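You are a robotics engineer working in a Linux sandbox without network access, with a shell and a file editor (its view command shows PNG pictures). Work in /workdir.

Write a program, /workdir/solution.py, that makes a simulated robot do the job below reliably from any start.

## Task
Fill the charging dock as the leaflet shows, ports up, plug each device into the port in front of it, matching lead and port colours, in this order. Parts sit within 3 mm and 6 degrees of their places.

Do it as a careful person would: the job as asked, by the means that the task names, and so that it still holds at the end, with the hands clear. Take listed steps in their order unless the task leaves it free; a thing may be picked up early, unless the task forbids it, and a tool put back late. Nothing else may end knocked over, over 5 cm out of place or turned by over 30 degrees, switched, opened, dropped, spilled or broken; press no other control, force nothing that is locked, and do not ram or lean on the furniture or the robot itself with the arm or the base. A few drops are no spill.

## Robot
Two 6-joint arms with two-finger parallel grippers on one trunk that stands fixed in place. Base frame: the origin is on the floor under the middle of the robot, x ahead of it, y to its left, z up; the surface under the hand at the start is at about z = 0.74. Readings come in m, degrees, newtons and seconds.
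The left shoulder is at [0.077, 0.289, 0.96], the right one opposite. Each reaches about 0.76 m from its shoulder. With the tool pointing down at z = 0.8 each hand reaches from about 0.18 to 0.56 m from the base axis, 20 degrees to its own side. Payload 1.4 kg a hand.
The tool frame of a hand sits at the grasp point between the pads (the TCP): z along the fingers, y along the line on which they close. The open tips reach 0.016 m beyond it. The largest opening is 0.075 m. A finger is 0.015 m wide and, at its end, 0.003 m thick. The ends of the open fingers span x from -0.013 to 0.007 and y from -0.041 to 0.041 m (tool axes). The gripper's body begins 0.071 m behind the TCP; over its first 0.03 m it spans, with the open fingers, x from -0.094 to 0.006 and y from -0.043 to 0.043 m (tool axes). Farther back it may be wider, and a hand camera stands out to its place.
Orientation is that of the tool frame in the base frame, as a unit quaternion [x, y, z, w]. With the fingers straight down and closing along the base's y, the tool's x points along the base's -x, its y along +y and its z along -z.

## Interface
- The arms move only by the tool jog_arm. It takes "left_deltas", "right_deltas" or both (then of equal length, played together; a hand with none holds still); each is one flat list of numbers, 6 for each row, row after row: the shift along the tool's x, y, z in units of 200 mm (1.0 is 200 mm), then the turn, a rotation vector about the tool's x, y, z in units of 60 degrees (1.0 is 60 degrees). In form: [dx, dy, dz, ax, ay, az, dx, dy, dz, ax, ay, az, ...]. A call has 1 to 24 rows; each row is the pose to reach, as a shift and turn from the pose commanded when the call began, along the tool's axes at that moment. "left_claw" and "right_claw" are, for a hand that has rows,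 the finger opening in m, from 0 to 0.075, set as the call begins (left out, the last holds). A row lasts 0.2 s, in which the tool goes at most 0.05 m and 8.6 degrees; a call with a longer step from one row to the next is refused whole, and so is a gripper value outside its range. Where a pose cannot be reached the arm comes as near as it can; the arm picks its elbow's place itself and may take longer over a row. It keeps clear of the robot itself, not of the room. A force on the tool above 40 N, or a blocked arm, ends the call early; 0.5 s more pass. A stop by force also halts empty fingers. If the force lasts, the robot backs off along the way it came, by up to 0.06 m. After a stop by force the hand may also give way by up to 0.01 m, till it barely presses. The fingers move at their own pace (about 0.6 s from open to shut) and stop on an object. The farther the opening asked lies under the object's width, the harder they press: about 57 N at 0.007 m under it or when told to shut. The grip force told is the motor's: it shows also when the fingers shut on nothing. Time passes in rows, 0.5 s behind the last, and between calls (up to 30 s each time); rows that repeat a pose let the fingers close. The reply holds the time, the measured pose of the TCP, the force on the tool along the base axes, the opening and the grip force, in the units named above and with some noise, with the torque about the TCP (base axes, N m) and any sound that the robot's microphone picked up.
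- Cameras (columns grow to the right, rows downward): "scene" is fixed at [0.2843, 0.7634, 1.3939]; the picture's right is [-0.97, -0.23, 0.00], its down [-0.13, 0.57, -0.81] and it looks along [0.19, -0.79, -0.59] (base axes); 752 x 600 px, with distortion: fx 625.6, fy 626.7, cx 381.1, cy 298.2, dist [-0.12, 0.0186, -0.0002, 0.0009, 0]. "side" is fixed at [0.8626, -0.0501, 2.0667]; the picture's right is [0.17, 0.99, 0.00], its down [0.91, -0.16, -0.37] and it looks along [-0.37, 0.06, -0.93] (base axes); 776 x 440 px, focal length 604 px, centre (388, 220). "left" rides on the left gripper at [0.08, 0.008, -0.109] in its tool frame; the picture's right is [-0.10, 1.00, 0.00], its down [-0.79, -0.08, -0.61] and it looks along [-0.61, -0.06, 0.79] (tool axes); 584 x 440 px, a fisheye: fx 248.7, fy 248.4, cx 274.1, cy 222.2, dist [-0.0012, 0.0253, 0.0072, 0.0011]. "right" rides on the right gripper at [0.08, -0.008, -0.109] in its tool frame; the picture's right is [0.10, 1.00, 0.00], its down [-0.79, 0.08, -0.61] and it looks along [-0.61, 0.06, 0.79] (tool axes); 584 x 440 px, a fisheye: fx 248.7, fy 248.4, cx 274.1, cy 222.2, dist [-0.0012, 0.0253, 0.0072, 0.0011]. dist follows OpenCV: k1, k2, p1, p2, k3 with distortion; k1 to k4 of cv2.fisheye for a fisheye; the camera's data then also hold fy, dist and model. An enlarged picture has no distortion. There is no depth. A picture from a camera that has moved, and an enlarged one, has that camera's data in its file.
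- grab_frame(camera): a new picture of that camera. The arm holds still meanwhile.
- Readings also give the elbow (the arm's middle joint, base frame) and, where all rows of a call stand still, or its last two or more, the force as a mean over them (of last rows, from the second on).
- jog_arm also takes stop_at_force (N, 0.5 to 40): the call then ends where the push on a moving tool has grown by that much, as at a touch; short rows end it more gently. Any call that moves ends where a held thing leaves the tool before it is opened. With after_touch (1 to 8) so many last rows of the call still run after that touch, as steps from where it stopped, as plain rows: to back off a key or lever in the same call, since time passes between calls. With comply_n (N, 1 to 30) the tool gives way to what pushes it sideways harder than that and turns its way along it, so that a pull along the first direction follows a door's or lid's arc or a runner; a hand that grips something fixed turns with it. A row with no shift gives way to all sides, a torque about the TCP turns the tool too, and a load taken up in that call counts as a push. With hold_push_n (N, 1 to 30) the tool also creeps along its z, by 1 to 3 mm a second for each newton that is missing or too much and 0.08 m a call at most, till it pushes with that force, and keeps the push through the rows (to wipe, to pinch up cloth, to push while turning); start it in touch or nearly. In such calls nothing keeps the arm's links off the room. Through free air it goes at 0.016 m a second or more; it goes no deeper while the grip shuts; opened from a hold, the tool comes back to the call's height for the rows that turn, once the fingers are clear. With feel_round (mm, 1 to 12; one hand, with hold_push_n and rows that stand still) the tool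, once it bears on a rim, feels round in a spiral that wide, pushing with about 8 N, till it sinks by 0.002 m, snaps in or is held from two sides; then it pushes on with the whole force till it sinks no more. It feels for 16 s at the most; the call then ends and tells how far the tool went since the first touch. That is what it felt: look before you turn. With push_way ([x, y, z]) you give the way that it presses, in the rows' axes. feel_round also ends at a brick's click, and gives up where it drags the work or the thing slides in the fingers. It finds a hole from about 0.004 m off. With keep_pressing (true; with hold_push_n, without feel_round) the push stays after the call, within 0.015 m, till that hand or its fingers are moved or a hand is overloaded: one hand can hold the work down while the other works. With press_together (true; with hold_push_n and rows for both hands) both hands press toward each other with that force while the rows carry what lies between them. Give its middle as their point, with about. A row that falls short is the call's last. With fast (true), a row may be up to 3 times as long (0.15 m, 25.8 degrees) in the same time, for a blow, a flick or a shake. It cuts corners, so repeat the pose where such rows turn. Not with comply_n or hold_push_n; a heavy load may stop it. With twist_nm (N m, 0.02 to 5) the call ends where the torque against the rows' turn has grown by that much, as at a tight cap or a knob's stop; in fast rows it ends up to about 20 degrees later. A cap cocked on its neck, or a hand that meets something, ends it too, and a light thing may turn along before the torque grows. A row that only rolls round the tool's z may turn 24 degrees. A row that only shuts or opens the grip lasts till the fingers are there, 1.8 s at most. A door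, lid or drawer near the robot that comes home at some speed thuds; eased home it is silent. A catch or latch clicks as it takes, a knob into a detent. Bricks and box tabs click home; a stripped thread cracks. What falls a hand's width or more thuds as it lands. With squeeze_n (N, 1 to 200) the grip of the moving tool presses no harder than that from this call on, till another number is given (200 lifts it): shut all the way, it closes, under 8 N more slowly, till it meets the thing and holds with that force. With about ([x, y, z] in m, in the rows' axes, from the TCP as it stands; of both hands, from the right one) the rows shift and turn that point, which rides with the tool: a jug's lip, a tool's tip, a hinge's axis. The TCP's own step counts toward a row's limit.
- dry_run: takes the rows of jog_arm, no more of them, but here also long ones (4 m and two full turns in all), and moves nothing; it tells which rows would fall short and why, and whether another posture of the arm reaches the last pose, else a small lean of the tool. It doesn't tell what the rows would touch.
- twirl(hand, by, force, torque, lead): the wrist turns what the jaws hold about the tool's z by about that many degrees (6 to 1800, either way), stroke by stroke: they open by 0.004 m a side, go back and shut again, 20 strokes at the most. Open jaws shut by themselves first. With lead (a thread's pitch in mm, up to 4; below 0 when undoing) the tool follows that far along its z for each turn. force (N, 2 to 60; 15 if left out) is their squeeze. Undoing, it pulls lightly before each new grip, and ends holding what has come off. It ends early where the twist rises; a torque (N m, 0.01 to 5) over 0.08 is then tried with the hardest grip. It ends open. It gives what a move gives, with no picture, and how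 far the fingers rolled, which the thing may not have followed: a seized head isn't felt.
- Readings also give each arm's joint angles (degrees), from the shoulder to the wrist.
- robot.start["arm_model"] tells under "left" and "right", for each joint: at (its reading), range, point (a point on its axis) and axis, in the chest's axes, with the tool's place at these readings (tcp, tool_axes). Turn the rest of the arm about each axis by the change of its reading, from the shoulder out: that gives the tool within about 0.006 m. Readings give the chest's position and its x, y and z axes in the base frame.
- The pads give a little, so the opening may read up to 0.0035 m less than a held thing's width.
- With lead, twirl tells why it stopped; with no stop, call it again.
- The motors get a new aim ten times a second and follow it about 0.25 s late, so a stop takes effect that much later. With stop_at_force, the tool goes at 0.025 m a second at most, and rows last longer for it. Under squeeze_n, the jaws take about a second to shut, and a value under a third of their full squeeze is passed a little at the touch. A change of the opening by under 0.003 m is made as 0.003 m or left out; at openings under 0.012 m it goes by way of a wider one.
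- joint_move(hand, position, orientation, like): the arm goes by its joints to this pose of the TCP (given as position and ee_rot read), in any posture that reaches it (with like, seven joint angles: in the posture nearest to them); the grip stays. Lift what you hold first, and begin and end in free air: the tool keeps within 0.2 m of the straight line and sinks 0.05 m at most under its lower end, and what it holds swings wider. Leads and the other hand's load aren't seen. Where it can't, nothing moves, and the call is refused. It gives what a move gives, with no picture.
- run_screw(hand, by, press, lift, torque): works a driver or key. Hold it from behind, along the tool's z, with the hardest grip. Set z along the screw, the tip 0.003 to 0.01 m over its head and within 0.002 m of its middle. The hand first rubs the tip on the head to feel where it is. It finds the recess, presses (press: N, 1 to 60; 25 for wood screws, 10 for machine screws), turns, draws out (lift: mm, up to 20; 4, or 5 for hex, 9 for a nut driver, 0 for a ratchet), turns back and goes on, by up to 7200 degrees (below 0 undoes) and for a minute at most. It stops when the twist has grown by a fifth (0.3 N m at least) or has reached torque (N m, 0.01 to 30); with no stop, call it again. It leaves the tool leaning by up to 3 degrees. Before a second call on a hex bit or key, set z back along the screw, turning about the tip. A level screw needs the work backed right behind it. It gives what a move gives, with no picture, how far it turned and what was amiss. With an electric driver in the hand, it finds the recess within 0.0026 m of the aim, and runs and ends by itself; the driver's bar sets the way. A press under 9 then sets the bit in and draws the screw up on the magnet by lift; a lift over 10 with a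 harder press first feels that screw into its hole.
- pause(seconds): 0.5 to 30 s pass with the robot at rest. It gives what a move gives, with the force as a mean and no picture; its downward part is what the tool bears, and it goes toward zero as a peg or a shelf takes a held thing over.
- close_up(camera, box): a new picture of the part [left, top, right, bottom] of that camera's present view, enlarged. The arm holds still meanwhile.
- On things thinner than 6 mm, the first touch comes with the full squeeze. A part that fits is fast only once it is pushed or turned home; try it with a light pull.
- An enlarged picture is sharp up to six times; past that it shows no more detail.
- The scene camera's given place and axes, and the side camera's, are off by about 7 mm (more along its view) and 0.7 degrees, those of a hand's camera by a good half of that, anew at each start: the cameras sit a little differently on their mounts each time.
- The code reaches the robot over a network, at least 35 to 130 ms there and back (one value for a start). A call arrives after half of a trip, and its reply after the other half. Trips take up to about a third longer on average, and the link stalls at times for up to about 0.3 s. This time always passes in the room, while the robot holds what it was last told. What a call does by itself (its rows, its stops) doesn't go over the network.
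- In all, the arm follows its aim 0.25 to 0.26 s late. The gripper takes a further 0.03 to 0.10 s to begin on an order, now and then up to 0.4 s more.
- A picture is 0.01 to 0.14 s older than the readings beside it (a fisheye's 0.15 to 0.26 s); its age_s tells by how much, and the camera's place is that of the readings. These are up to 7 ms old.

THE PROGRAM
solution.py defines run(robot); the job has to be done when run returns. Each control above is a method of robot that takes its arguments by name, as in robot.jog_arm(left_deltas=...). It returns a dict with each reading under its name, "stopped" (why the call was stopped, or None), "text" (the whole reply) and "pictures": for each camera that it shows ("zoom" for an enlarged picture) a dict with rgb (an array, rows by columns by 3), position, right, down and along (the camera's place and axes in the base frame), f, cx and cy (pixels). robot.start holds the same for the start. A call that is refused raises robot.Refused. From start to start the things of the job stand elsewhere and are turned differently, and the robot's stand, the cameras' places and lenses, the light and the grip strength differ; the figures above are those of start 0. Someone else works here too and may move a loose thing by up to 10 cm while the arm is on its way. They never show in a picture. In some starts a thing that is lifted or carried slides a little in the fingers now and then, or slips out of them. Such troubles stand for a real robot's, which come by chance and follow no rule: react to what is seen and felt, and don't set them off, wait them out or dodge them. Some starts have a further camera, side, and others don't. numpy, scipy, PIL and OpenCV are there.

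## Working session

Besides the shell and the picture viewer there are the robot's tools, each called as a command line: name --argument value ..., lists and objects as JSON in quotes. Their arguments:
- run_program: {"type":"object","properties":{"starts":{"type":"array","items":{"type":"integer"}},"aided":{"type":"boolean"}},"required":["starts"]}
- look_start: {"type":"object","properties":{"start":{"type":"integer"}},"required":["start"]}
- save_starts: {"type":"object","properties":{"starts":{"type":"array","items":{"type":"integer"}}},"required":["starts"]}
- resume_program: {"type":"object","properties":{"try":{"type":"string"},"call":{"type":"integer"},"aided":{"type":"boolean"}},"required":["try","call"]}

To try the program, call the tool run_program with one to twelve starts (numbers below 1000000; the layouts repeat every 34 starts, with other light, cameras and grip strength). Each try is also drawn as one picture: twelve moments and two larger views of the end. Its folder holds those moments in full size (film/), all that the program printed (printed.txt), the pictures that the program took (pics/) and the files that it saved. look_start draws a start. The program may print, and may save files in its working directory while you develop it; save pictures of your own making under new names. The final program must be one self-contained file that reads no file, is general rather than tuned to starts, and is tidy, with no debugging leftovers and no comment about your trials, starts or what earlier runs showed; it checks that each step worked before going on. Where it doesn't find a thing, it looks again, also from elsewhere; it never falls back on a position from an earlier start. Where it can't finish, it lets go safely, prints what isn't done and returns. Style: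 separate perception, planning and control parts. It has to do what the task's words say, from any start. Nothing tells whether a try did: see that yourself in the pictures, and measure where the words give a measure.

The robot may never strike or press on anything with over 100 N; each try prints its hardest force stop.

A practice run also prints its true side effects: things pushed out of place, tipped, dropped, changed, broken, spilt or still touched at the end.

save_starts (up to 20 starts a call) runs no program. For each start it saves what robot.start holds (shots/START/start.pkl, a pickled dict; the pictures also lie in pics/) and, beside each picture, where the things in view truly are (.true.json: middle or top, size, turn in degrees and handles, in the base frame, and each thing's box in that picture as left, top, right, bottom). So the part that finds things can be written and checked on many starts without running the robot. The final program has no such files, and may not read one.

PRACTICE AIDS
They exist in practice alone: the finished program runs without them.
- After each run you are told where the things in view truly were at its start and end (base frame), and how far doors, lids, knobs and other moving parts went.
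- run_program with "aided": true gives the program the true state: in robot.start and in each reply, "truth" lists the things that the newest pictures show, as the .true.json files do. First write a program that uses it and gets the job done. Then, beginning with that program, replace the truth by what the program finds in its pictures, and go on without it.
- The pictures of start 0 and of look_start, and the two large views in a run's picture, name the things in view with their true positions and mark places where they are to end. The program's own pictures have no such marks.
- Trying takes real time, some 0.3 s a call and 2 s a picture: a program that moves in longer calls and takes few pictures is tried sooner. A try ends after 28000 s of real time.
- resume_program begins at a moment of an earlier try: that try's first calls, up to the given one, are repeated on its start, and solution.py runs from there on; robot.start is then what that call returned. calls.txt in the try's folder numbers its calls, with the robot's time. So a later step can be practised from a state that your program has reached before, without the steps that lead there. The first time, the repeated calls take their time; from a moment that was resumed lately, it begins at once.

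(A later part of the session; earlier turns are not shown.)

```bash
cd /workdir && cat src/52_calib.py src/20_view.py src/36_fit.py
```

```text
class Calibration:
    """Learns, from sightings of the dock, where a hand truly is for a given reading.

    It estimates the seat of the camera, the seat of the arm, and each joint's zero and sag.
    """

    PRIOR = np.r_[spreads(4, 0.45), spreads(8, [1.0, 1.2, 0.5]), np.radians([0.8, 0.8, 1.2, 2, 2, 2.5]),
                  np.radians([1e-3, 0.1, 0.2, 0.4, 0.8, 0.5])]
    WOBBLE = spreads(0.45, 0.1)
    LINK_MIDDLES = np.array([[0, 0.5, 0.5, 0, 0, 0], [0, 0, 0.5, 0.5, 0, 0], [0, 0, 0, 0, 1, 0]])
    HAND_MIDDLES = np.array([(-0.044, 0, -0.16), (-0.04, 0, -0.1)])
    BORNE = np.triu(np.ones((6, 5)), -1) * [1.0, 0.9, 0.45, 0.4, 0.6]

    def __init__(self, chain, nominal_mount):
        self.chain, self.nominal_mount = chain, nominal_mount
        self.values = np.zeros(len(self.PRIOR))
        self.covariance = np.diag(self.PRIOR ** 2)
        self.sightings, self.seats = [], []

    @property
    def mount(self):
        """The camera's pose in the tool frame."""
        return nudged(self.nominal_mount, self.values[:6])

    def posture(self, reading):
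        """The joint angles behind a reading, and the torques that the arm's weight puts on them."""
        angles = self.chain.solve(reading)[0]
        points, axes, tool = self.chain.links(angles)
        places = np.concatenate([self.LINK_MIDDLES @ points, apply(tool, self.HAND_MIDDLES)], -2)
        levers = np.cross(places[..., None, :, :] - points[..., None, :], -9.81 * Z)
        torques = dot(dot(levers, axes[..., None, :]), self.BORNE)
        return angles, torques, inverse(tool) @ reading

    def bent(self, posture):
        """Points and axes of the joints, and the pose of the tool, as they truly are."""
        angles, torques, remainder = posture
        root = pose(self.chain.root)
        seat = nudged(root, self.values[6:12]) @ inverse(root)
        points, axes, tool = self.chain.links(angles + np.degrees(self.values[12:18] + self.values[18:] * torques))
        return apply(seat, points), axes @ seat[:3, :3].T, seat @ tool @ remainder

    def true_tool(self, reading):
        return self.bent(self.posture(reading))[2]

    def displacement(self):
        """How far the hand truly is from its reading, right before the robot's stand."""
        reading = pose((0.22, 0.25 * self.chain.side, 0.82), DOWN)
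        return (self.true_tool(reading) - reading)[:3, 3]

    def reading_for(self, tool):
        reading = tool
        for _ in range(3):
            reading = reading @ inverse(self.true_tool(reading)) @ tool
        return reading

    def camera_and_slopes(self, posture):
        points, axes, tool = self.bent(posture)
        camera = tool @ self.mount
        joints = np.vstack([np.cross(axes, camera[:3, 3] - points) @ camera[:3, :3], axes @ camera[:3, :3]])
        joints = np.hstack([joints[:6], joints[6:]]).T
        return camera, np.hstack([np.eye(6), adjoint(inverse(camera) @ pose(self.chain.root)), joints, joints * posture[1]])

    def add_sighting(self, reading, camera, dock, information):
        """Takes in a camera pose that was measured against the dock."""
        carry = adjoint(inverse(camera) @ dock)
        noise = carry @ np.linalg.inv(information + np.diag(spreads(100, 30) ** -2)) @ carry.T
        self.sightings.append((self.posture(reading), camera, np.linalg.inv(noise + np.diag(self.WOBBLE ** 2))))
        self.refit(3 if len(self.sightings) < 8 else 1)

    def add_seat(self, mount, information):
        """Takes in a camera seat that was measured against the fingers."""
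        self.seats.append((mount, information))
        self.refit(2)

    def refit(self, rounds):
        for _ in range(rounds):
            normal = np.diag(self.PRIOR ** -2.0)
            pull = -normal @ self.values
            for mount, information in self.seats:
                normal[:6, :6] += information
                pull[:6] += information @ gap(self.mount, mount)
            for posture, measured, information in self.sightings:
                camera, slopes = self.camera_and_slopes(posture)
                error = gap(camera, measured)
                expected = np.linalg.inv(information) + slopes @ self.covariance @ slopes.T
                trust = 1 / (1 + (error @ np.linalg.solve(expected, error) / 40) ** 2)
                normal += trust * slopes.T @ information @ slopes
                pull += trust * slopes.T @ information @ error
            self.values = self.values + np.linalg.solve(normal, pull)
        self.covariance = np.linalg.inv(normal)


# ======================================================================
# Perception: pictures and edge fitting
# ======================================================================

class View:
    """A picture with its lens, and the camera's pose in the base frame."""

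    def __init__(self, picture, table=None):
        self.rgb = picture["rgb"]
        self.height, self.width = self.rgb.shape[:2]
        self.focal = np.array([picture["f"], picture.get("fy", picture["f"])], float)
        self.centre = np.array([picture["cx"], picture["cy"]], float)
        self.lens = picture.get("model")
        self.dist = np.array(picture.get("dist", []), float)
        axes = np.array([picture["right"], picture["down"], picture["along"]], float).T
        self.told = pose(picture["position"], Rotation.from_matrix(axes).as_matrix())
        self.frame = self.told
        self.blockers = []
        self.image = cv2.GaussianBlur(self.rgb.astype(np.float32), (0, 0), 0.7)
        self.table = self.table_colour() if table is None else table
        colours = self.image[::5, ::5].reshape(-1, 3)
        for _ in range(2):
            bare = likeness(colours / self.table, "table") > 0.5
            if bare.mean() > 0.12:
                self.table = np.median(colours[bare], axis=0)

    @property
    def eye(self):
        return self.frame[:3, 3]

    def pixels(self, points):
        """Pixels of points that are given in the camera's own axes."""
        points = np.asarray(points, float)
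        side, depth = points[..., :2], points[..., 2:]
        if self.lens == "fisheye":
            radius = np.maximum(np.linalg.norm(side, axis=-1, keepdims=True), 1e-9)
            angle = np.arctan2(radius, depth)
            flat = side / radius * angle * np.polyval(np.r_[self.dist[::-1], 1], angle ** 2)
            return np.where(angle < 1.13, flat * self.focal + self.centre, -1e4)
        flat = side / np.maximum(depth, 1e-4)
        if self.lens:
            k1, k2, p1, p2, k3 = self.dist
            x, y = flat[..., 0], flat[..., 1]
            r2 = np.minimum(x * x + y * y, 1.5)
            gain = 1 + r2 * (k1 + r2 * (k2 + r2 * k3))
            flat = np.stack([x * gain + 2 * p1 * x * y + p2 * (r2 + 2 * x * x),
                             y * gain + p1 * (r2 + 2 * y * y) + 2 * p2 * x * y], -1)
        return np.clip(flat * self.focal + self.centre, -1e4, 1e4)

    def project(self, points):
        return self.pixels(apply(inverse(self.frame), points))

    def rays(self, pixels):
        """Unit directions, in the base frame, of the lines of sight through pixels."""
        pixels = np.asarray(pixels, float).reshape(-1, 1, 2)
        matrix = np.array([[self.focal[0], 0, self.centre[0]], [0, self.focal[1], self.centre[1]], [0, 0, 1]])
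        if self.lens == "fisheye":
            flat = cv2.fisheye.undistortPoints(pixels, matrix, self.dist)
        else:
            flat = cv2.undistortPoints(pixels, matrix, self.dist if self.lens else None)
        flat = flat.reshape(-1, 2)
        return unit(np.c_[flat, np.ones(len(flat))]) @ self.frame[:3, :3].T

    def on_level(self, pixels, z):
        rays = self.rays(pixels)
        return self.eye + rays * ((z - self.eye[2]) / np.minimum(rays[:, 2], -1e-3))[:, None]

    def shows(self, pixels, margin=2):
        u, v = pixels[..., 0], pixels[..., 1]
        return (u >= margin) & (v >= margin) & (u < self.width - 1 - margin) & (v < self.height - 1 - margin)

    def sees(self, points, others=()):
        """Whether points are in the picture, and hidden neither by the robot nor by other solids."""
        return (self.shows(self.project(points)) & in_sight(self.eye, points, self.blockers)
                & in_sight(self.eye, points, others, -0.3 * MM))

    def box_around(self, points, margin):
        """The part of the picture that holds some points, no smaller than enlarging is worth."""
        pixels = self.project(points)
        pixels = pixels[pixels[:, 0] > -1e3]
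        if not len(pixels):
            raise Setback("the camera looks the wrong way")
        size = np.array([self.width, self.height]) - 1
        low, high = np.clip(pixels.min(0) - margin, 0, size), np.clip(pixels.max(0) + margin, 0, size)
        half = np.maximum((high - low) / 2, 42)
        middle = np.clip((low + high) / 2, half, size - half)
        return [int(value) for value in np.r_[middle - half, middle + half]]

    def sample(self, pixels, layer=None):
        """Values of the picture, or of a layer of the same size, between pixels."""
        layer = self.image if layer is None else layer
        flat = pixels.reshape(-1, 2).astype(np.float32)
        padded = np.resize(flat, (len(flat) // 256 + 1, 256, 2))
        values = cv2.remap(layer, padded[..., 0], padded[..., 1], cv2.INTER_LINEAR)
        values = values.reshape((-1,) + layer.shape[2:])[:len(flat)]
        return values.reshape(pixels.shape[:-1] + layer.shape[2:])

    def table_colour(self):
        """The commonest light colour among the pixels that look at the work area."""
        pixels = self.project(level_grid((0.2, 0.7), (-0.55, 0.5), TABLE_Z, 0.006))
        colours = self.sample(pixels[self.shows(pixels)])
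        if len(colours) < 30:
            colours = self.image[::6, ::6].reshape(-1, 3)
        light = colours[colours[:, 1] > 0.6 * np.percentile(colours[:, 1], 90)]
        return np.maximum(np.median(light, axis=0), 1.0)


def level_grid(xs, ys, z, step):
    x, y = np.meshgrid(np.arange(*xs, step), np.arange(*ys, step), indexing="ij")
    return np.stack([x, y, np.full_like(x, z)], -1)


def likeness(ratios, name):
    """How much colours, as multiples of the table's, resemble a tint under some shading."""
    tint = TINTS[name]
    logs = np.log(np.maximum(ratios, 0.02) / tint.ratios)
    shade = logs.mean(-1)
    hue = np.sum((logs - shade[..., None]) ** 2, -1)
    plain = np.exp(-0.5 * (hue / tint.hue_spread ** 2 + (shade / tint.shade_spread) ** 2))
    return np.maximum(plain, likeness(ratios, f"shining {name}")) if f"shining {name}" in TINTS else plain


@dataclass
class Edges:
    """Points on edges, each with the edge's direction and a direction across it.

    `contrast` is the change of colour to expect when crossing that way, zero if unknown.
    `inside` then names the tint that is left behind, if that is known. `inward` limits the
    search on that side, where another edge runs close by.
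    """
    points: np.ndarray
    along: np.ndarray
    across: np.ndarray
    contrast: np.ndarray
    inside: np.ndarray
    inward: np.ndarray

    @staticmethod
    def line(start, end, across, inside="", outside="", step=2 * MM, inward=np.inf):
        start, end = np.asarray(start, float), np.asarray(end, float)
        count = max(3, int(np.linalg.norm(end - start) / step))
        points = start + (np.arange(count)[:, None] + 0.5) / count * (end - start)
        contrast = np.subtract(TINTS[outside].ratios, TINTS[inside].ratios) if outside else np.zeros(3)
        directions = (np.tile(unit(v), (count, 1)) for v in (end - start, across, contrast))
        return Edges(points, *directions, np.full(count, "" if outside else inside, "U12"), np.full(count, inward))

    @staticmethod
    def rectangle(centre, size, inside="", outside="", corner=MM, step=2 * MM):
        """The outline of a level rectangle, short of its corners."""
        sides = []
        for (out, run), sign in itertools.product(((0, 1), (1, 0)), (-1, 1)):
            middle = np.asarray(centre, float) + sign * size[out] / 2 * np.eye(3)[out]
            half = (size[run] / 2 - corner) * np.eye(3)[run]
            sides.append(Edges.line(middle - half, middle + half, sign * np.eye(3)[out], inside, outside, step))
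        return Edges.join(sides)

    @staticmethod
    def join(parts):
        return Edges(*(np.concatenate(column) for column in zip(*(vars(part).values() for part in parts))))

    def placed(self, frame):
        rotation = frame[:3, :3].T
        return replace(self, points=apply(frame, self.points), along=self.along @ rotation, across=self.across @ rotation)

    def __getitem__(self, chosen):
        return Edges(*(column[chosen] for column in vars(self).values()))


@dataclass
class Matches:
    """Where the edges of a model were found in one view."""
    view: View
    points: np.ndarray
    pixels: np.ndarray
    normals: np.ndarray
    weights: np.ndarray
    sought: int

    def errors(self, frame):
        return np.sum((self.view.project(apply(frame, self.points)) - self.pixels) * self.normals, -1)


def match_edges(view, edges, frame, reach, faintest=2.0):
    """Looks across each edge of a model, up to `reach` metres either way, for a colour step."""
    to_camera = inverse(view.frame) @ frame
    points = apply(to_camera, edges.points)
    pixels = view.pixels(points)
    tangents = unit(view.pixels(apply(to_camera, edges.points + 0.2 * MM * edges.along)) - pixels)
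    normals = tangents[:, ::-1] * [1, -1]
    outward = np.sum((view.pixels(apply(to_camera, edges.points + 0.2 * MM * edges.across)) - pixels) * normals, -1)
    normals = normals * np.where(outward < 0, -1, 1)[:, None]
    shown = view.shows(pixels, 4) & (points[:, 2] > 0.02) & in_sight(view.eye, apply(frame, edges.points), view.blockers)
    if not shown.any():
        return Matches(view, edges.points[shown], pixels[shown], normals[shown], np.zeros(0), 0)
    edges, pixels, tangents, normals = edges[shown], pixels[shown], tangents[shown], normals[shown]
    scale = view.focal[0] / np.median(np.linalg.norm(points[shown], axis=1))
    span = float(np.clip(reach * scale, 2.0, 70))
    offsets = np.arange(-np.ceil(span) - 1.5, np.ceil(span) + 1.6, 0.5)
    spots = pixels[:, None] + offsets[:, None] * normals[:, None]
    profile = sum(view.sample(spots + k * tangents[:, None]) for k in (-1.5, 0, 1.5)) / 3
    slope = profile[:, 2:] - profile[:, :-2]
    known = np.any(edges.contrast != 0, axis=1)
    strength = np.where(known[:, None], np.einsum("nkc,nc->nk", slope, edges.contrast),
                        np.linalg.norm(slope, axis=-1))
    strength = strength * (view.shows(spots[:, 2:], 2) & view.shows(spots[:, :-2], 2))
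    before, middle, after = strength[:, :-2], strength[:, 1:-1], strength[:, 2:]
    offsets = offsets[2:-2]
    peaks = (middle >= before) & (middle > after) & (middle > faintest) & (offsets > -1.5 - scale * edges.inward[:, None])
    merit = peaks * np.sqrt(np.maximum(middle, 0)) * np.exp(-0.5 * (offsets / (0.8 * span)) ** 2)
    for name in set(edges.inside) - {""}:
        own = edges.inside == name
        like = np.pad(likeness(profile[own] / view.table, name), ((0, 0), (3, 3)), "edge")
        merit[own] *= 0.1 + like[:, :-10] * (1 - 0.7 * like[:, 10:])
    rows, best = np.arange(len(merit)), merit.argmax(1)
    found = merit[rows, best] > 0
    before, middle, after = before[rows, best], middle[rows, best], after[rows, best]
    offset = offsets[best] + 0.25 * (before - after) / np.minimum(before - 2 * middle + after, -1e-6)
    weights = np.clip(middle / 8.0, 0.2, 1.0)
    return Matches(view, edges.points[found], (pixels + offset[:, None] * normals)[found],
                   normals[found], weights[found], len(found))


@dataclass
class Fit:
    """A fitted pose, the information on its nudges, and how well the edges bear it out."""
    frame: np.ndarray
    information: np.ndarray
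    support: float
    count: int


def fit_pose(views, model, guess, prior, reaches, start=None, edge_noise=1.8):
    """Moves a model from its guessed pose onto the edges of the views.

    `model(view, frame)` gives the edges to expect, `prior` the standard deviations of the
    guess along its own axes, `reaches` the search width of each round in metres.
    """
    frame = guess if start is None else start
    steps = np.diag([1e-5] * 3 + [1e-4] * 3)
    stiffness = np.diag(1 / np.asarray(prior) ** 2)
    for reach in reaches:
        found = [match_edges(view, model(view, frame), frame, reach) for view in views]
        weights = np.concatenate([m.weights for m in found])
        if len(weights) < 8:
            return Fit(frame, np.zeros((6, 6)), 0.0, 0)
        widths = np.concatenate([np.full(len(m.weights), reach * m.view.focal[0] / np.linalg.norm(
            m.view.eye - frame[:3, 3])) for m in found])
        for share in (0.6, 0.35, 0.2, 0.12):
            errors = np.concatenate([m.errors(frame) for m in found])
            slopes = np.stack([(np.concatenate([m.errors(nudged(frame, s)) for m in found]) - errors) / s.sum()
                               for s in steps], 1)
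            trust = weights / (1 + (errors / np.maximum(share * widths, 0.7)) ** 2) ** 2 / edge_noise ** 2
            information = slopes.T @ (slopes * trust[:, None])
            pull = stiffness @ gap(frame, guess) - slopes.T @ (trust * errors)
            frame = nudged(frame, np.linalg.solve(information + stiffness, pull))
    close = np.abs(np.concatenate([m.errors(frame) for m in found])) < np.maximum(0.15 * widths, 1.0)
    return Fit(frame, information, close.sum() / sum(m.sought for m in found), int(close.sum()))



def outline(block, eye):
    """The silhouette of a block with rounded edges, for an eye given in the block's part frame."""
    inner, sides = block.size / 2 - block.rounding, []
    for run, signs in itertools.product(range(3), itertools.product((-1, 1), repeat=2)):
        along, corner = np.eye(3)[run], np.roll(np.r_[0, signs], run)
        middle = block.centre + corner * inner
        across = unit(np.cross(along, eye - middle))
        across = across * np.sign(across @ corner)
        if np.all(across * corner >= 0):
            face = np.sum(block.size * np.abs(across) * ((eye - middle) * corner < 0))
            middle, half = middle + block.rounding * across, inner[run] - 0.3 * MM
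            sides.append(Edges.line(middle - half * along, middle + half * along, across, block.tint,
                                    step=max(half / 8, 0.2 * MM), inward=face / 2))
    return Edges.join(sides)


def socket_edges(shape):
    return Edges.rectangle(shape.size[2] * Z, SOCKET_RIM, corner=0.7 * MM, step=MM)


def shape_edges(shape, view, frame, others=()):
    """The edges of a part that a view should show, with other solids standing around."""
    eye = apply(inverse(frame), view.eye)
    parts = []
    for block in shape.blocks:
        edges = outline(block, eye)
        rest = [*shape.cover, *(other.solid() for other in shape.blocks if other is not block)]
        parts.append(edges[in_sight(eye, edges.points, rest, 0.0)])
    if shape.has_port and eye[2] > shape.size[2] + 10 * MM:
        parts.append(socket_edges(shape))
    edges = Edges.join(parts)
    return edges[in_sight(view.eye, apply(frame, edges.points), others, -0.5 * MM)]


# ======================================================================
# Perception: measuring a part whose pose is roughly known
# ======================================================================

FINE_REACHES = (4 * MM, 3 * MM, 2 * MM, 1.2 * MM, 0.8 * MM)
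WIDE_REACHES = (11 * MM, 7 * MM, *FINE_REACHES)


def fit_part(views, shape, guess, pivot, prior, others, reaches=FINE_REACHES):
    """Fits a part's edges. `prior` tells how far it may shift and turn along the axes of the `pivot` frame."""
    inside = inverse(pivot) @ guess
    fit = fit_pose(views, lambda view, frame: shape_edges(shape, view, frame @ inside, others).placed(inside),
                   pivot, prior, reaches)
    carry = adjoint(inside)
    return Fit(fit.frame @ inside, carry.T @ fit.information @ carry, fit.support, fit.count)


def best_fit(views, shape, guess, pivot, prior, slack, others, enough, tries=20):
    """Fits a part near its guessed pose. Unless that has `enough` support, climbs on in steps as long as `slack`."""
    best, inside = fit_part(views, shape, guess, pivot, prior, others, FINE_REACHES[1:]), inverse(pivot) @ guess
    to_beat = best.support + 0.1
    for attempt, step in enumerate(np.random.default_rng(0).normal(size=(tries, 6)) * slack):
        if best.support > (0.86 if attempt else enough):
            break
        start = nudged(best.frame @ inverse(inside), step * (attempt > 0))
        fit = fit_part(views, shape, start @ inside, start, slack, others, WIDE_REACHES[min(attempt, 1):])
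        merit = fit.support - 0.008 * np.sum((gap(pivot, fit.frame @ inverse(inside)) / slack) ** 2)
        if merit > to_beat and fit.count > 0.9 * best.count:
            best, to_beat = fit, merit + 0.03
    return best


def port_up(view, shape, frame, others):
    """A device's pose, turned end for end if the view shows that its port is at the other end."""
    ends = frame, frame @ pose(shape.size[2] * Z, turn(X, 180))
    for end, other_end in (ends, ends[::-1]):
        rim = socket_edges(shape)
        points = apply(end, rim.points)
        if unit(view.eye - points[0]) @ end[:3, 2] > 0.4 and view.sees(points, others).all():
            found = match_edges(view, rim, end, 2.5 * MM, faintest=9.0)
            return end if len(found.points) > 0.4 * found.sought else other_end
    return frame


def colour_share(views, shape, frame, others):
    """How much of what the views show of a part's place has the part's colour."""
    block = shape.body
    points = apply(frame, block.centre + lattice(*[(-0.3, -0.1, 0.1, 0.3)] * 3) * block.size)
    ratios = np.vstack([view.sample(view.project(points[view.sees(points, others)])) / view.table for view in views])
    return float(np.mean(likeness(ratios, block.tint) > 0.08 + likeness(ratios, "table"))) if len(ratios) else 0.0


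def anchor(view, edges, others, shift_mm):
    """Moves a view so that edges of known place show where they belong. Tells whether that worked."""
    edges = edges[view.sees(edges.points, others)]
    if len(edges.points) < 25:
        return False
    middle = pose(edges.points.mean(0))
    model = edges.placed(inverse(middle))
    fit = fit_pose([view], lambda *_: model, middle, spreads(shift_mm, 0.15 * shift_mm), (2.2 * shift_mm * MM, *FINE_REACHES))
    print("   anchor", round(fit.support, 2), fit.count, gap(middle, fit.frame) * U)
    if fit.support > 0.5:
        view.frame = middle @ inverse(fit.frame) @ view.frame
    return fit.support > 0.5


def anchor_at_socket(view, mouth, others, shift_mm):
    """Moves a view across its line of sight so that a socket's dark hole shows where it belongs.

    Tells how clearly the hole shows, up to 1; if it doesn't, that is 0 and the view stays.
    """
    edges = Edges.rectangle((0, 0, 0), SOCKET_HOLE, corner=0.3 * MM, step=0.5 * MM)
    sides = edges.across @ (1, 2, 0)
    edges = edges.placed(mouth)
    seen = view.sees(edges.points, others) & (unit(view.eye - mouth[:3, 3])[2] > 0.12)
    scale = view.focal[0] / (inverse(view.frame) @ mouth)[2, 3]
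    steps = np.arange(-2.5, 2.51, 1 / 30) * shift_mm * MM
    shifts = lattice(steps, steps, [0])
    light = np.log(view.image.mean(-1) + 10)
    rim, hole = (view.sample(view.project(edges.points + out * MM * edges.across) + scale * shifts[:, None, :2], light) for out in (0.35, -0.55))
    contrast = np.tanh((rim - hole) / 0.2)
    means = [contrast[:, seen & (sides == side)].mean(1) for side in set(sides[seen]) if np.sum(seen & (sides == side)) > 2]
    if len(means) < 2:
        return 0.0
    merit = (np.mean(means, 0) + np.min(means, 0)) / 2 - 0.02 * (np.linalg.norm(shifts, axis=1) / (shift_mm * MM)) ** 2
    best = (merit > merit.max() - 0.04) & (np.linalg.norm(shifts - shifts[merit.argmax()], axis=1) < 0.6 * MM)
    print("   socket", round(merit.max(), 2), len(means), shifts[best].mean(0)[:2] * 1000)
    if merit.max() < 0.6:
        return 0.0
    view.frame = view.frame @ pose(-shifts[best].mean(0))
    return merit.max()
```

```bash
cd /workdir && cat src/72_eyes.py
```

```text
# ======================================================================
# Control: looking
# ======================================================================

KINDRED = {"grey": "white", "wood": "yellow"}
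DOCK_PATTERN = lattice((-0.06, 0.05), (-0.11, 0.11), [0])


class FixedCamera:
    """A camera of the room. Once it is `registered`, the `error` of its pose is known."""

    def __init__(self, robot, name, arms):
        self.robot, self.name, self.arms = robot, name, arms
        self.lens = View(robot.start["pictures"][name])
        self.error, self.registered = np.eye(4), False

    def posed(self, picture):
        view = View(picture, self.lens.table)
        view.frame = self.error @ view.told
        view.blockers = self.ready().blockers
        return view

    def ready(self):
        """The camera as it is now, for telling what it would see."""
        self.lens.frame = self.error @ self.lens.told
        self.lens.blockers = [solid for arm in self.arms for solid in arm.solids()]
        return self.lens

    def glance(self):
        return self.posed(self.robot.grab_frame(camera=self.name)["pictures"][self.name])

    def look(self, points, margin=6):
        box = self.ready().box_around(points, margin)
        return self.posed(self.robot.close_up(camera=self.name, box=box)["pictures"]["zoom"])

    def register(self, scene):
        """Corrects the camera's pose by the dock, if enough of that is in sight."""
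        view = self.look(apply(scene.dock, DOCK_PATTERN), 25)
        edges, seen = scene.dock_edges(), search_dock(view)[1]
        model = edges[view.sees(edges.points, scene.solids())].placed(inverse(view.told))
        starts = [view.told] + ([] if seen is None else [seen @ inverse(scene.dock) @ view.told])
        fits = [fit_pose([view], lambda *_: model, view.told, spreads([8, 8, 12], 1.0), WIDE_REACHES[1:], start) for start in starts]
        fit = max(fits, key=lambda fit: fit.count)
        print("register", self.name, fit.support, fit.count, gap(view.told, fit.frame) * U)
        if fit.support > 0.66 and fit.count > 150 and apart(view.told, fit.frame)[0] < 0.045:
            self.error, self.registered = view.told @ inverse(fit.frame), True


class Eyes:
    """Brings cameras to bear on things, and keeps them calibrated."""

    def __init__(self, robot, arms, scene):
        self.arms, self.scene = arms, scene
        self.fixed = [FixedCamera(robot, name, arms) for name in ("scene", "side") if name in robot.start["pictures"]]

    def park(self, arm):
        rest = pose((0.24, arm.chain.side * 0.52, 0.99), hand_rotation(arm.chain.side * 30, 10))
        if apart(arm.tool, rest)[0] > 0.04:
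            if not self.scene.surveyed:
                arm.rise(self.scene.obstacles())
            arm.travel(rest, self.scene.obstacles())

    def call(self, arm):
        """Clears the table for one arm."""
        self.park(arm.partner)

    def dock_in(self, view):
        """The dock's fit in a view, without any guess."""
        score, frame = search_dock(view)
        if score < 0.9:
            return Fit(frame, np.zeros((6, 6)), 0.0, 0)
        return fit_pose([view], lambda *_: DOCK_EDGES, frame, spreads([15, 15, 1], [0.3, 0.3, 4]), (6 * MM, *FINE_REACHES[:3]))

    def find_dock(self):
        def views():
            yield from (camera.glance() for camera in self.fixed)
            for arm, y in itertools.product(self.arms[::-1], (-0.1, 0.1, -0.3)):
                yield from (arm.glance() for _ in self.tour(arm, np.array([0.48, y, TABLE_Z]), (0.3, 0.42), 50, 1))

        for view in views():
            fit = self.dock_in(view)
            if fit.support > 0.5:
                self.scene.set_dock(flat_pose(*fit.frame[:2, 3], TABLE_Z + DOCK_SIZE[2], yaw_of(fit.frame)))
                return
        raise Setback("the dock is nowhere to be seen")

    def tour(self, arm, target, distances, elevation, count, subject=()):
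        """Brings a hand's camera to look at a point, time after time, from sides that differ as much as they can."""
        obstacles = self.scene.obstacles()
        tools = arm.planner.viewpoints(target, distances, obstacles, arm.opening, elevation)
        eyes = (tools @ arm.calibration.mount)[:, :3, 3]
        clear = in_sight(target, eyes, [solid for solid in self.scene.solids(*subject) if solid.distance(target) > 0], -MM)
        if not clear.any():
            return
        self.call(arm)
        tools, sights = tools[clear], unit(eyes[clear] - target)
        angles = arm.chain.solve(tools)[0] * Planner.EFFORT
        effort = lambda: np.linalg.norm(angles - arm.chain.solve(arm.tool)[0] * Planner.EFFORT, axis=-1)
        traits = np.c_[sights, angles / 120]
        chosen = [np.argmin(effort() / 400 - sights[:, 2])]
        while len(chosen) < min(count, len(tools)):
            chosen.append(np.linalg.norm(traits[:, None] - traits[chosen], axis=-1).min(1).argmax())
        while chosen:
            tool = tools[chosen.pop(0)]
            if arm.planner.slack(tool) > 2:
                arm.travel(tool, obstacles)
                yield
            chosen.sort(key=effort().__getitem__)

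    def seat_camera(self, arm):
        """Measures how the camera sits on the hand, by the fingers."""
        for opening in (0.02, WIDE_OPEN):
            arm.set_fingers(opening)
            view = arm.look(apply(arm.tool, lattice([0.007], np.array([-1, 1]) * (opening / 2 + 0.012), (0.02, -0.035))))
            view.frame, view.blockers = np.eye(4), []
            fit = fit_pose([view], lambda *_: finger_edges(arm.opening), inverse(arm.calibration.mount),
                           spreads(5, 0.6), (8 * MM, 6 * MM, *FINE_REACHES))
            if fit.support > 0.6:
                carry = adjoint(inverse(fit.frame))
                arm.calibration.add_seat(inverse(fit.frame), carry.T @ fit.information @ carry)

    def sight_dock(self, arm):
        """Learns where the hand truly is from one picture of the dock."""
        dock = self.scene.dock
        view = arm.look(apply(dock, DOCK_PATTERN), 15)
        starts = (search_dock(view, rise * MM)[1] for rise in (0, 10, -10, 20, -20))
        for start in itertools.chain([dock], starts):
            fit = fit_pose([view], lambda *_: DOCK_EDGES, dock, spreads(30, 8), (6 * MM, *FINE_REACHES), start)
            if fit.support > 0.62:
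                print("sight", round(fit.support, 2), gap(dock, fit.frame) * U)
                arm.calibration.add_sighting(arm.reading, dock @ inverse(fit.frame) @ view.frame, dock, fit.information)
                return
        print("sight failed")

    def calibrate(self, arm):
        self.seat_camera(arm)
        target = self.scene.dock[:3, 3] + 0.02 * Z + 0.04 * arm.chain.side * Y
        for count in (8, 4, 4):
            for _ in self.tour(arm, target, (0.22, 0.34), 30, count):
                self.sight_dock(arm)
            if len(arm.calibration.sightings) >= 6:
                return
        raise Setback(f"the {arm.name} hand's camera does not make out the dock")

    def overview(self, arms):
        """Wide pictures from above of the table before some arms."""
        views = []
        for arm in sorted(arms, key=lambda arm: abs(arm.tool[1, 3])):
            arm.rise(self.scene.obstacles())
            for x, y in ((0.36, 0.0), (0.52, 0.1), (0.52, 0.35), (0.33, 0.35)):
                target = np.array([x, y * arm.chain.side, TABLE_Z + 0.04])
                views += [arm.glance() for _ in self.tour(arm, target, (0.28, 0.42), 48, 1, self.scene.parts)]
        self.park(arm)
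        views += [camera.glance() for camera in self.fixed]
        return views

    def evidence(self, views, part):
        others = [other for other in self.scene.parts if other is not part and other.frame is not None]
        tint = part.shape.body.tint
        alike = [other.solid for other in others if KINDRED.get(other.shape.body.tint, other.shape.body.tint) == KINDRED.get(tint, tint)]
        alike += [Solid.box(lead.port.frame @ pose(lead.port.depth * Z), RING_SIZE) for lead in self.scene.leads if lead.colour == tint]
        veils = ("grey", "black") if part is self.scene.rack else ()
        return [Evidence(view, tint, self.scene.solids(part), alike + self.scene.stand, veils) for view in views]

    def find_rack(self, views):
        """Finds the rack, and by what stands in it which way round it is."""
        scene = self.scene
        found = search(RACK, self.evidence(views, scene.rack), (*TABLE_AREA[0], TABLE_Z + 6 * MM),
                       (*TABLE_AREA[1], TABLE_Z + RACK.size[2]), STANDING)
        if not found or found[0][0] < 0.15:
            raise Setback("the rack is nowhere to be seen")
        contents = {part: part.place.seat for part in scene.within(scene.rack_slots)}
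        frames = found[0][1] @ HALF_TURNS
        scores = sum((agreement(part.shape, frames @ seat, self.evidence(views, part), 4 * MM)
                      for part, seat in contents.items() if part.shape is not DIVIDER), np.zeros(2))
        members = [(RACK, np.eye(4))] + [(part.shape, seat) for part, seat in contents.items()]

        def model(view, frame):
            solids = [shape.solid(frame @ seat) for shape, seat in members]
            return Edges.join([shape_edges(shape, view, frame @ seat, solids[:k] + solids[k + 1:] + scene.solids()).placed(seat)
                               for k, (shape, seat) in enumerate(members)])

        fit = fit_pose(views, model, frames[scores.argmax()], spreads([8, 8, 0.1], [0.01, 0.01, 3]), (9 * MM, 6 * MM, 4 * MM, 3 * MM))
        print("rack", round(found[0][0], 2), round(fit.support, 2), fit.frame[:3, 3] * 1000, yaw_of(fit.frame))
        scene.set_rack(fit.frame)

    def likely_poses(self, views, part):
        """Searches the table for a part, first as it would stand, then in any pose. Gives merits and poses."""
        evidence, shape, found = self.evidence(views, part), part.shape, []
        corners = (*TABLE_AREA[0], TABLE_Z + 3 * MM), (*TABLE_AREA[1] - 0.1 * (shape is DIVIDER), TABLE_Z + shape.size[2])
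        for stances in (STANDING, LYING)[shape is DIVIDER:]:
            for score, frame, _ in search(shape, evidence, *corners, stances, tumbling=stances is LYING):
                fit = fit_part(views, shape, frame, pose(apply(frame, shape.body.centre)), spreads([6, 6, 0.5], [0.3, 0.3, 8]),
                               self.scene.solids(part), WIDE_REACHES[1:4])
                found.append((score + fit.support * min(fit.count / 300, 1), fit.frame))
            found.sort(key=lambda entry: -entry[0])
            if found and found[0][0] > 0.9:
                break
        print("find", shape.name, [(round(f[0], 2), f[1][:3, 3] * 1000) for f in found[:3]])
        return found

    def find(self, views, part):
        for merit, frame in self.likely_poses(views, part)[:4]:
            part.frame = frame
            if (merit > 0.9 and part.standing) or self.confirm(part, 3):
                return
        part.frame = None
        raise Setback(f"the {part.shape.name} is nowhere to be seen")

    def survey(self):
        """Finds the rack and all dividers and devices that are not in the dock."""
        scene = self.scene
        views = self.overview(self.arms)
        loose = [part for part in scene.devices[::-1] + scene.dividers if not part.depth]
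        for part in [scene.rack, *loose, *scene.within(scene.rack_slots)]:
            part.frame = None
        self.find_rack(views)
        for part in loose:
            self.find(views, part)
        for view in views[::-1]:
            scene.note_bare(view)
        scene.surveyed = True

    def close_views(self, target, half_width, count):
        """Close pictures, from above and from several sides, of what lies around a point."""
        around, views = target + CUBE * (2 * half_width, 2 * half_width, 0.02), []
        arms = sorted(self.arms, key=lambda arm: arm.chain.side * (0.1 - target[1]))
        for (farthest, elevation), arm in itertools.product(((0.23, 52), (0.33, 36)), arms):
            if len(views) < 2:
                tour = self.tour(arm, target, half_width + np.array([0.13, farthest]), elevation, count - len(views), self.scene.plugs)
                views += [arm.look(around) for _ in tour]
        return views

    def plug_options(self, lead, spot):
        """Takes a close look at a spot. Gives merit, pose and plug for each way in which a lost plug may lie there."""
        views, solids = self.close_views(spot, 0.055, 2), self.scene.solids()
        for plug in lead.lost_plugs if views else ():
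            for merit, frame in plug_poses(plug.shape, views, self.evidence(views, plug), spot, solids):
                spine = apply(frame, np.c_[[0.1, 0.5, 1.0]] * plug.shape.size[2] * Z)
                room = np.min([spine[:, 2] - TABLE_Z + 2 * MM] + [solid.distance(spine) for solid in solids])
                if lead.place_at(plug, frame) or room > -MM:
                    for view in views: NOTES.append(("option", view.call, plug.shape.name, frame, merit))
                    yield merit, frame, plug

    def sweeps(self, lead):
        """Sets of pictures, each with the corners of the room that it is good for: at a lead's haunts, then everywhere."""
        for middle, half_width in lead.haunts:
            low, high = middle[:2] + np.c_[[-1.2, 1.2]] * half_width
            yield self.close_views(middle, half_width, 3), (*low, TABLE_Z + 4 * MM), (*high, middle[2] + 0.08)
        for arms in (self.arms[1:], self.arms):
            yield self.overview(arms), (*TABLE_AREA[0], TABLE_Z + 4 * MM), (*TABLE_AREA[1], TABLE_Z + 0.07)

    def find_plugs(self, lead):
        """Searches for a lead's loose plugs, farther and farther afield and less and less choosy."""
        lead.stir()
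        options, least_merit = [], 1.12 if lead.colour == "white" else 1.3
        for views, low, high in self.sweeps(lead):
            looked_at = []
            for view in views[::-1]:
                self.scene.note_bare(view)
            for spot in blobs(lead.narrow.shape, self.evidence(views, lead.lost_plugs[0]), low, high, 5):
                if lead.can_reach(spot) and all(np.linalg.norm(spot - other) > 0.03 for other in looked_at):
                    looked_at.append(spot)
                    print("  spot", lead.colour, spot * 1000)
                    options += self.plug_options(lead, spot)
                    if lead.adopt(options, least_merit):
                        return
            least_merit = max(least_merit - 0.11, 0.98)
            if lead.adopt(options, least_merit):
                return

    def find_cord(self, lead):
        """Points at which a lead's cord lies free on the table behind its loose plugs, and its direction there."""
        behind = [plug.middle + 0.09 * unit(plug.frame[:3, 2] * (1, 1, 0)) for plug in lead.loose_plugs if plug.frame is not None]
        middle = np.r_[np.mean(behind, 0)[:2], TABLE_Z] if behind else None
        views = behind and self.close_views(middle, 0.11, 3)
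        if not views:
            return [], []
        points, yaws = cord_points(views, lead.colour, middle - 0.13, middle + 0.13, self.scene.solids())
        behind_plugs = lead.distance_to_tips(points) > 0.055
        return points[behind_plugs], yaws[behind_plugs]

    def anchored(self, view, place, others, shift_mm):
        """Sets a view right by a device's socket, or else by the edges around a place. Tells how well that went, from 0 to 1."""
        by_edges = lambda: float(anchor(view, self.scene.landmarks(place, view), others, shift_mm))
        return (anchor_at_socket(view, place.mouth, others, 3.0) or by_edges() / 2) if place.is_socket else by_edges()

    def post_watcher(self, hold, place):
        """Brings the free hand's camera to where it sees a held plug and its port from the side, each time from another."""
        arm, target, scene = hold.arm.partner, place.mouth[:3, 3], self.scene
        holder = [solid.placed(pose(target - hold.frame[:3, 3] + 4 * MM * Z)) for solid in hold.arm.solids()]
        tools = np.concatenate([arm.planner.viewpoints(target, distances, scene.obstacles() + holder + hold.arm.solids(), arm.opening, 24)
                                for distances in ((0.23, 0.3), (0.28, 0.36))])
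        eyes = (tools @ arm.calibration.mount)[:, :3, 3]
        points = target + lattice((-0.005, 0.005), [0], (0.002, 0.008))
        clear = np.all([in_sight(point, eyes, scene.solids() + holder) for point in points], 0)
        if clear.any():
            tools, eyes, sights = tools[clear], eyes[clear], unit(eyes[clear] - target)
            costs = np.abs(np.abs(sights @ hold.arm.tool[:3, 1]) - 0.85) + 0.5 * np.abs(sights[:, 2] - 0.52) + 0.5 / arm.planner.slack(tools)
            costs -= 0.4 * np.mean([in_sight(point, eyes, scene.solids() + scene.stalks()) for point in [*points, *(points + 0.012 * Z)]], 0)
            costs -= 8 * arm.planner.clearance(tools, [solid.placed(pose(y * Y)) for solid in holder for y in (-0.03, 0.03)], arm.opening)
            costs += sum(0.3 * np.exp(-np.sum((sights - tried) ** 2, 1) / 0.2 ** 2) for tried in hold.watched_from)
            hold.watched_from += (sights[costs.argmin()],)
            print("  WATCH", len(clear), clear.sum(), sights[costs.argmin()], costs.min().round(2))
            with contextlib.suppress(Setback):
                arm.travel(tools[costs.argmin()], scene.obstacles())

    def registered_cameras(self):
        """The room's cameras whose poses are known. One that an arm has kept from seeing the dock has another try."""
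        for camera in self.fixed:
            if not camera.registered and camera.ready().sees(self.scene.dock_edges().points, self.scene.solids()).sum() > 220:
                camera.register(self.scene)
        return [camera for camera in self.fixed if camera.registered]

    def side_views(self, cameras, shape, frame, place):
        """Pictures from those of some cameras that see a part's lower end and what it is to go into, each with how well."""
        scene, skin = self.scene, shape.skin()
        points = apply(frame, skin)
        for camera in cameras:
            if camera.ready().sees(points[skin[:, 2] < (0.3 if shape.is_plug else 0.5) * shape.size[2]], scene.solids()).mean() > 0.5:
                view = camera.look(points, 20)
                clarity = self.anchored(view, place, [*scene.solids(place.host), shape.solid(frame)], 2.0)
                if clarity:
                    yield view, clarity

    def measure(self, arm, part, shift_mm=6.0):
        """Takes a close look at a part that isn't held, and updates its pose. Tells whether it was seen."""
        scene, shape, place = self.scene, part.shape, part.place
        others = scene.solids(part)
        view = arm.look(apply(part.frame, shape.skin()), 22 if part.depth else 12)
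        pivot, prior = pose(part.middle), spreads([shift_mm, shift_mm, 2.5], [0.6, 0.6, shift_mm])
        slack = prior * 1.5 if place or part.standing else spreads(1.5 * shift_mm, 8)
        if part.is_loose_plug:
            pivot, prior, slack = plug_pivot(shape, part.frame), spreads([4, 4, 0.6], [8, 2, 6]), spreads([5, 5, 0.6], [20, 2, 10])
        elif part.depth and self.anchored(view, place, scene.solids(place.host), min(shift_mm, 4.0)):
            arm.trust(view)
            pivot, prior = place.frame @ pose(place.depth / 2 * Z), spreads([0.6, 0.6, 2.0 if shape.is_plug else 0.4], [2.5, 1.0, 1.0])
            slack = spreads([1, 1, 3], [4, 5 if shape.is_plug else 2.5, 2])
        fit = best_fit([view], shape, part.frame, pivot, prior, slack, others, 0.62 if part.depth and not shape.is_plug else 0.86)
        share = colour_share([view], shape, fit.frame, others)
        print("  measure", shape.name, round(fit.support, 2), fit.count, round(share, 2), gap(part.frame, fit.frame) * U)
        NOTES.append(("fit", view.call, shape.name, fit.frame))
        if fit.support < (0.72 if share < 0.4 else 0.55) or fit.count < 25:
            return False
        part.frame = port_up(view, shape, fit.frame, others) if shape.has_port else fit.frame
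        return True

    def visits(self, part):
        """Gives an arm each time that its camera has been brought to another good view of a part."""
        target = apply(part.frame, (0, 0, 0.8 * part.shape.size[2]))
        for arm in sorted(self.arms, key=lambda arm: np.linalg.norm(arm.tool[:3, 3] - target)):
            yield from (arm for _ in self.tour(arm, target, (0.17, 0.32), 35, 3, [part]))

    def confirm(self, part, looks=1):
        """Measures a part from wherever it can be seen well. Tells whether it is there."""
        sightings = (arm for arm in self.visits(part) if self.measure(arm, part))
        return len(list(itertools.islice(sightings, looks))) > 0

    def insist(self, part):
        """It is a setback if a part is not to be seen from anywhere at the place where it should be."""
        if not self.confirm(part):
            part.forget()
            raise Setback(f"the {part.shape.name} is not where it was")

    def sees_home(self, arm, part):
        """Whether a close look shows a part just where it was put in, even if that is a device that leans by now."""
        shape, place, others = part.shape, part.place, self.scene.solids(part)
        least_support, leeway = (0.62, 2.2 * MM) if shape.is_plug else (0.3, 7 * MM)
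        view = arm.look(apply(place.frame, shape.skin()), 30)
        for view.frame in place.host.leanings((0, -3, 3)) @ view.frame if place.is_socket else [view.frame]:
            anchor(view, self.scene.landmarks(place, view), self.scene.solids(place.host), 4.0)
            fit = fit_part([view], shape, place.frame, place.mouth, spreads([0.8, 0.8, 1.5], 1.5), others)
            print("  seated", shape.name, round(fit.support, 2), round(colour_share([view], shape, fit.frame, others), 2), gap(place.frame, fit.frame) * U)
            NOTES.append(("fit", view.call, shape.name, fit.frame))
            if fit.support > least_support and apart(place.frame, fit.frame)[0] < leeway and colour_share([view], shape, fit.frame, others) > 0.5:
                return True
        return False

    def is_home(self, part):
        return any(self.sees_home(arm, part) for arm in self.visits(part))

    def lean_of(self, plug):
        """How far a device's plug is seen to be off its place, across the pocket, as the device leans."""
        scene, device = self.scene, plug.place.host
        around = np.vstack([apply(device.frame, device.shape.skin()), plug.tail])
        views = [camera.look(around, 25) for camera in self.fixed]
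        views += [arm.look(around, 40) for arm in itertools.islice(self.visits(device), 2)]
        views = [view for view in views if self.anchored(view, device.place, scene.solids(), 3.0)] or views
        leans = np.arange(-5, 5.1, 0.25)
        frames = device.leanings(leans) @ plug.frame
        scores = agreement(plug.shape, frames, self.evidence(views, plug), 2 * MM) - 0.01 * np.abs(leans)
        for e in self.evidence(views, plug): s_ = agreement(plug.shape, frames, [e], 2 * MM); print("  lean", e.view.call, leans[s_.argmax()], s_[::4])
        return (inverse(plug.frame) @ frames[scores.argmax()])[1, 3] * plug.frame[:3, 1]

    def inspect(self):
        """Looks at every seated plug if one was heard to pop out, and forgets where that one was."""
        if any("pop" in arm.heard for arm in self.arms):
            for arm in self.arms:
                arm.heard.discard("pop")
            for plug in self.scene.plugs:
                if plug.snapped and not self.is_home(plug):
                    print("GONE", plug.shape.name)
                    plug.forget()

    def examine(self, hold):
        """Finds how a plug has settled in the fingers: it may have rolled or be pinched across its corners."""
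        arm, shape = hold.arm, hold.part.shape
        view, options = arm.look(apply(hold.frame, shape.skin()), 40), []
        for grip in hold.grip.rolls(shape, arm.opening):
            guess = arm.tool @ inverse(grip.tool)
            pivot = pose(apply(guess, shape.body.centre), view.frame[:3, :3])
            fit = best_fit([view], shape, guess, pivot, spreads(0.5, 0.8), spreads([0.5, 4, 0.5], 3), [], 0.6, tries=3)
            options.append((fit.support, fit.frame if fit.support > 0.55 else guess, grip.width))
        _, frame, width = max(options, key=lambda option: option[0])
        print("  examine", round(arm.opening * 1000, 1), np.array([option[0] for option in options]), gap(hold.frame, frame) * U)
        NOTES.append(("fit", view.call, shape.name, frame))
        hold.grip = replace(hold.grip, width=width)
        hold.seen_at(frame)

    def spot(self, hold, guess):
        """Where the free hand's camera sees a plug that the other hand holds out; the guess if it doesn't make it out."""
        shape, middle = hold.part.shape, pose(hold.part.shape.body.centre)
        view = hold.arm.partner.look(apply(guess, shape.skin()), 22)
        pivot = pose(apply(guess, shape.body.centre), view.frame[:3, :3])
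        rig = [solid.placed(hold.grip.tool) for solid in gripper_solids(hold.grip.width)]
        view.blockers = hold.arm.partner.solids()[-len(rig):]
        fit = best_fit([view], replace(shape, cover=rig), guess, pivot, spreads([3, 3, 0.6], [1.2, 1.2, 2]),
                       spreads([4, 4, 0.6], [2, 2, 5]), [], 0.7)
        print("  offered", round(fit.support, 2), fit.count, gap(pivot, fit.frame @ inverse(guess) @ pivot) * U)
        NOTES.append(("fit", view.call, shape.name, fit.frame))
        shift, angle = apart(hold.frame @ middle, fit.frame @ middle)
        plausible = shift < 9 * MM and angle < 12
        return fit.frame if fit.count >= 15 and fit.support > (0.4 if plausible else 0.75) else guess

    def gauge(self, hold, place):
        """Measures how a part sits in the hand and, near a deep place, where the hand is. Tells whether the place was seen."""
        scene, arm, shape = self.scene, hold.arm, hold.part.shape
        others = scene.solids()
        views = [arm.look(apply(hold.frame, shape.skin()), 40 if place.is_socket else 22)]
        hold.clarity = anchored = place.depth and self.anchored(views[0], place, [*scene.solids(place.host), shape.solid(hold.frame)], 3.0)
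        if anchored:
            arm.trust(views[0])
        if place.depth and not shape.is_plug:
            views += [view for view, _ in self.side_views(self.registered_cameras(), shape, hold.frame, place)]
        prior = spreads([1.5, 0.4, 1.5], [0.8, 2, 0.8]) if len(views) > 1 else spreads([0.5, 0.4, 0.5], [0.8, 0.6, 0.8])
        fit = best_fit(views, shape, hold.frame, arm.tool @ pose(PAD), prior, spreads([4, 0.5, 4], [1, 9, 1]), others,
                       0.8 if len(views) > 1 else -1 if hold.sure else 0.6)
        share = colour_share(views[:1], shape, fit.frame, others)
        print("  gauge", shape.name, len(views), round(fit.support, 2), fit.count, round(share, 2), gap(hold.frame, fit.frame) * U)
        for view in views: NOTES.append(("fit", view.call, shape.name, fit.frame))
        seen = fit.support > (0.6 if share < 0.35 and not shape.is_plug else 0.45)
        if seen:
            hold.seen_at(fit.frame)
        seen_from_side = shape.is_plug and self.gauge_from_side(hold, place, views[0])
        hold.sure = hold.sure or (seen and seen_from_side)
        if anchored and shape in WIDE_PLUGS:
            hiding = [*others, shape.solid(hold.frame)]
            print("  cord", cord_across_ring(views[0], place.mouth, hiding), cord_above_port(views[0], place.mouth, shape.body.tint, hiding))
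            if max(cord_across_ring(views[0], place.mouth, hiding), cord_above_port(views[0], place.mouth, shape.body.tint, hiding)) > 0.06:
                hold.clarity = 0.0
        if anchored or hold.clarity > 0.8:
            hold.caught_in = None
        if fit.count >= 15 and not (seen or seen_from_side or hold.sure):
            raise Setback(f"the {shape.name} is not in the hand as it should be")
        return anchored

    def gauge_from_side(self, hold, place, own):
        """Measures what the hand's own view tells badly: how far off the port is, and the plug's lean. Tells whether it could."""
        arm, shape, tip = hold.arm, hold.part.shape, hold.frame[:3, 3]
        sight = unit(tip - own.eye)
        across = unit(np.cross(arm.tool[:3, 1], sight))
        pivot = pose(tip, np.c_[across, np.cross(sight, across), sight])
        for view, clarity in self.side_views([arm.partner, *self.registered_cameras()], shape, hold.frame, place):
            fit = best_fit([view], shape, hold.frame, pivot, spreads([0.6, 0.3, 2.5], [0.3, 2.5, 0.3]),
                           spreads([0.6, 0.3, 4], [0.3, 7, 0.3]), self.scene.solids() + self.scene.stalks(), 0.7)
            print("  side", round(fit.support, 2), fit.count, gap(hold.frame, fit.frame) * U)
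            NOTES.append(("fit", view.call, shape.name, fit.frame))
            hold.clarity = max(hold.clarity, clarity)
            if fit.support > 0.5:
                farther = (apply(fit.frame @ hold.grip.tool, PAD) - apply(arm.tool, PAD)) @ sight
                own.frame = shifted(own.frame, (farther - np.clip(farther / 2, -MM, MM)) * sight)
                arm.trust(own)
                hold.seen_at(fit.frame)
                return True
        return False
```

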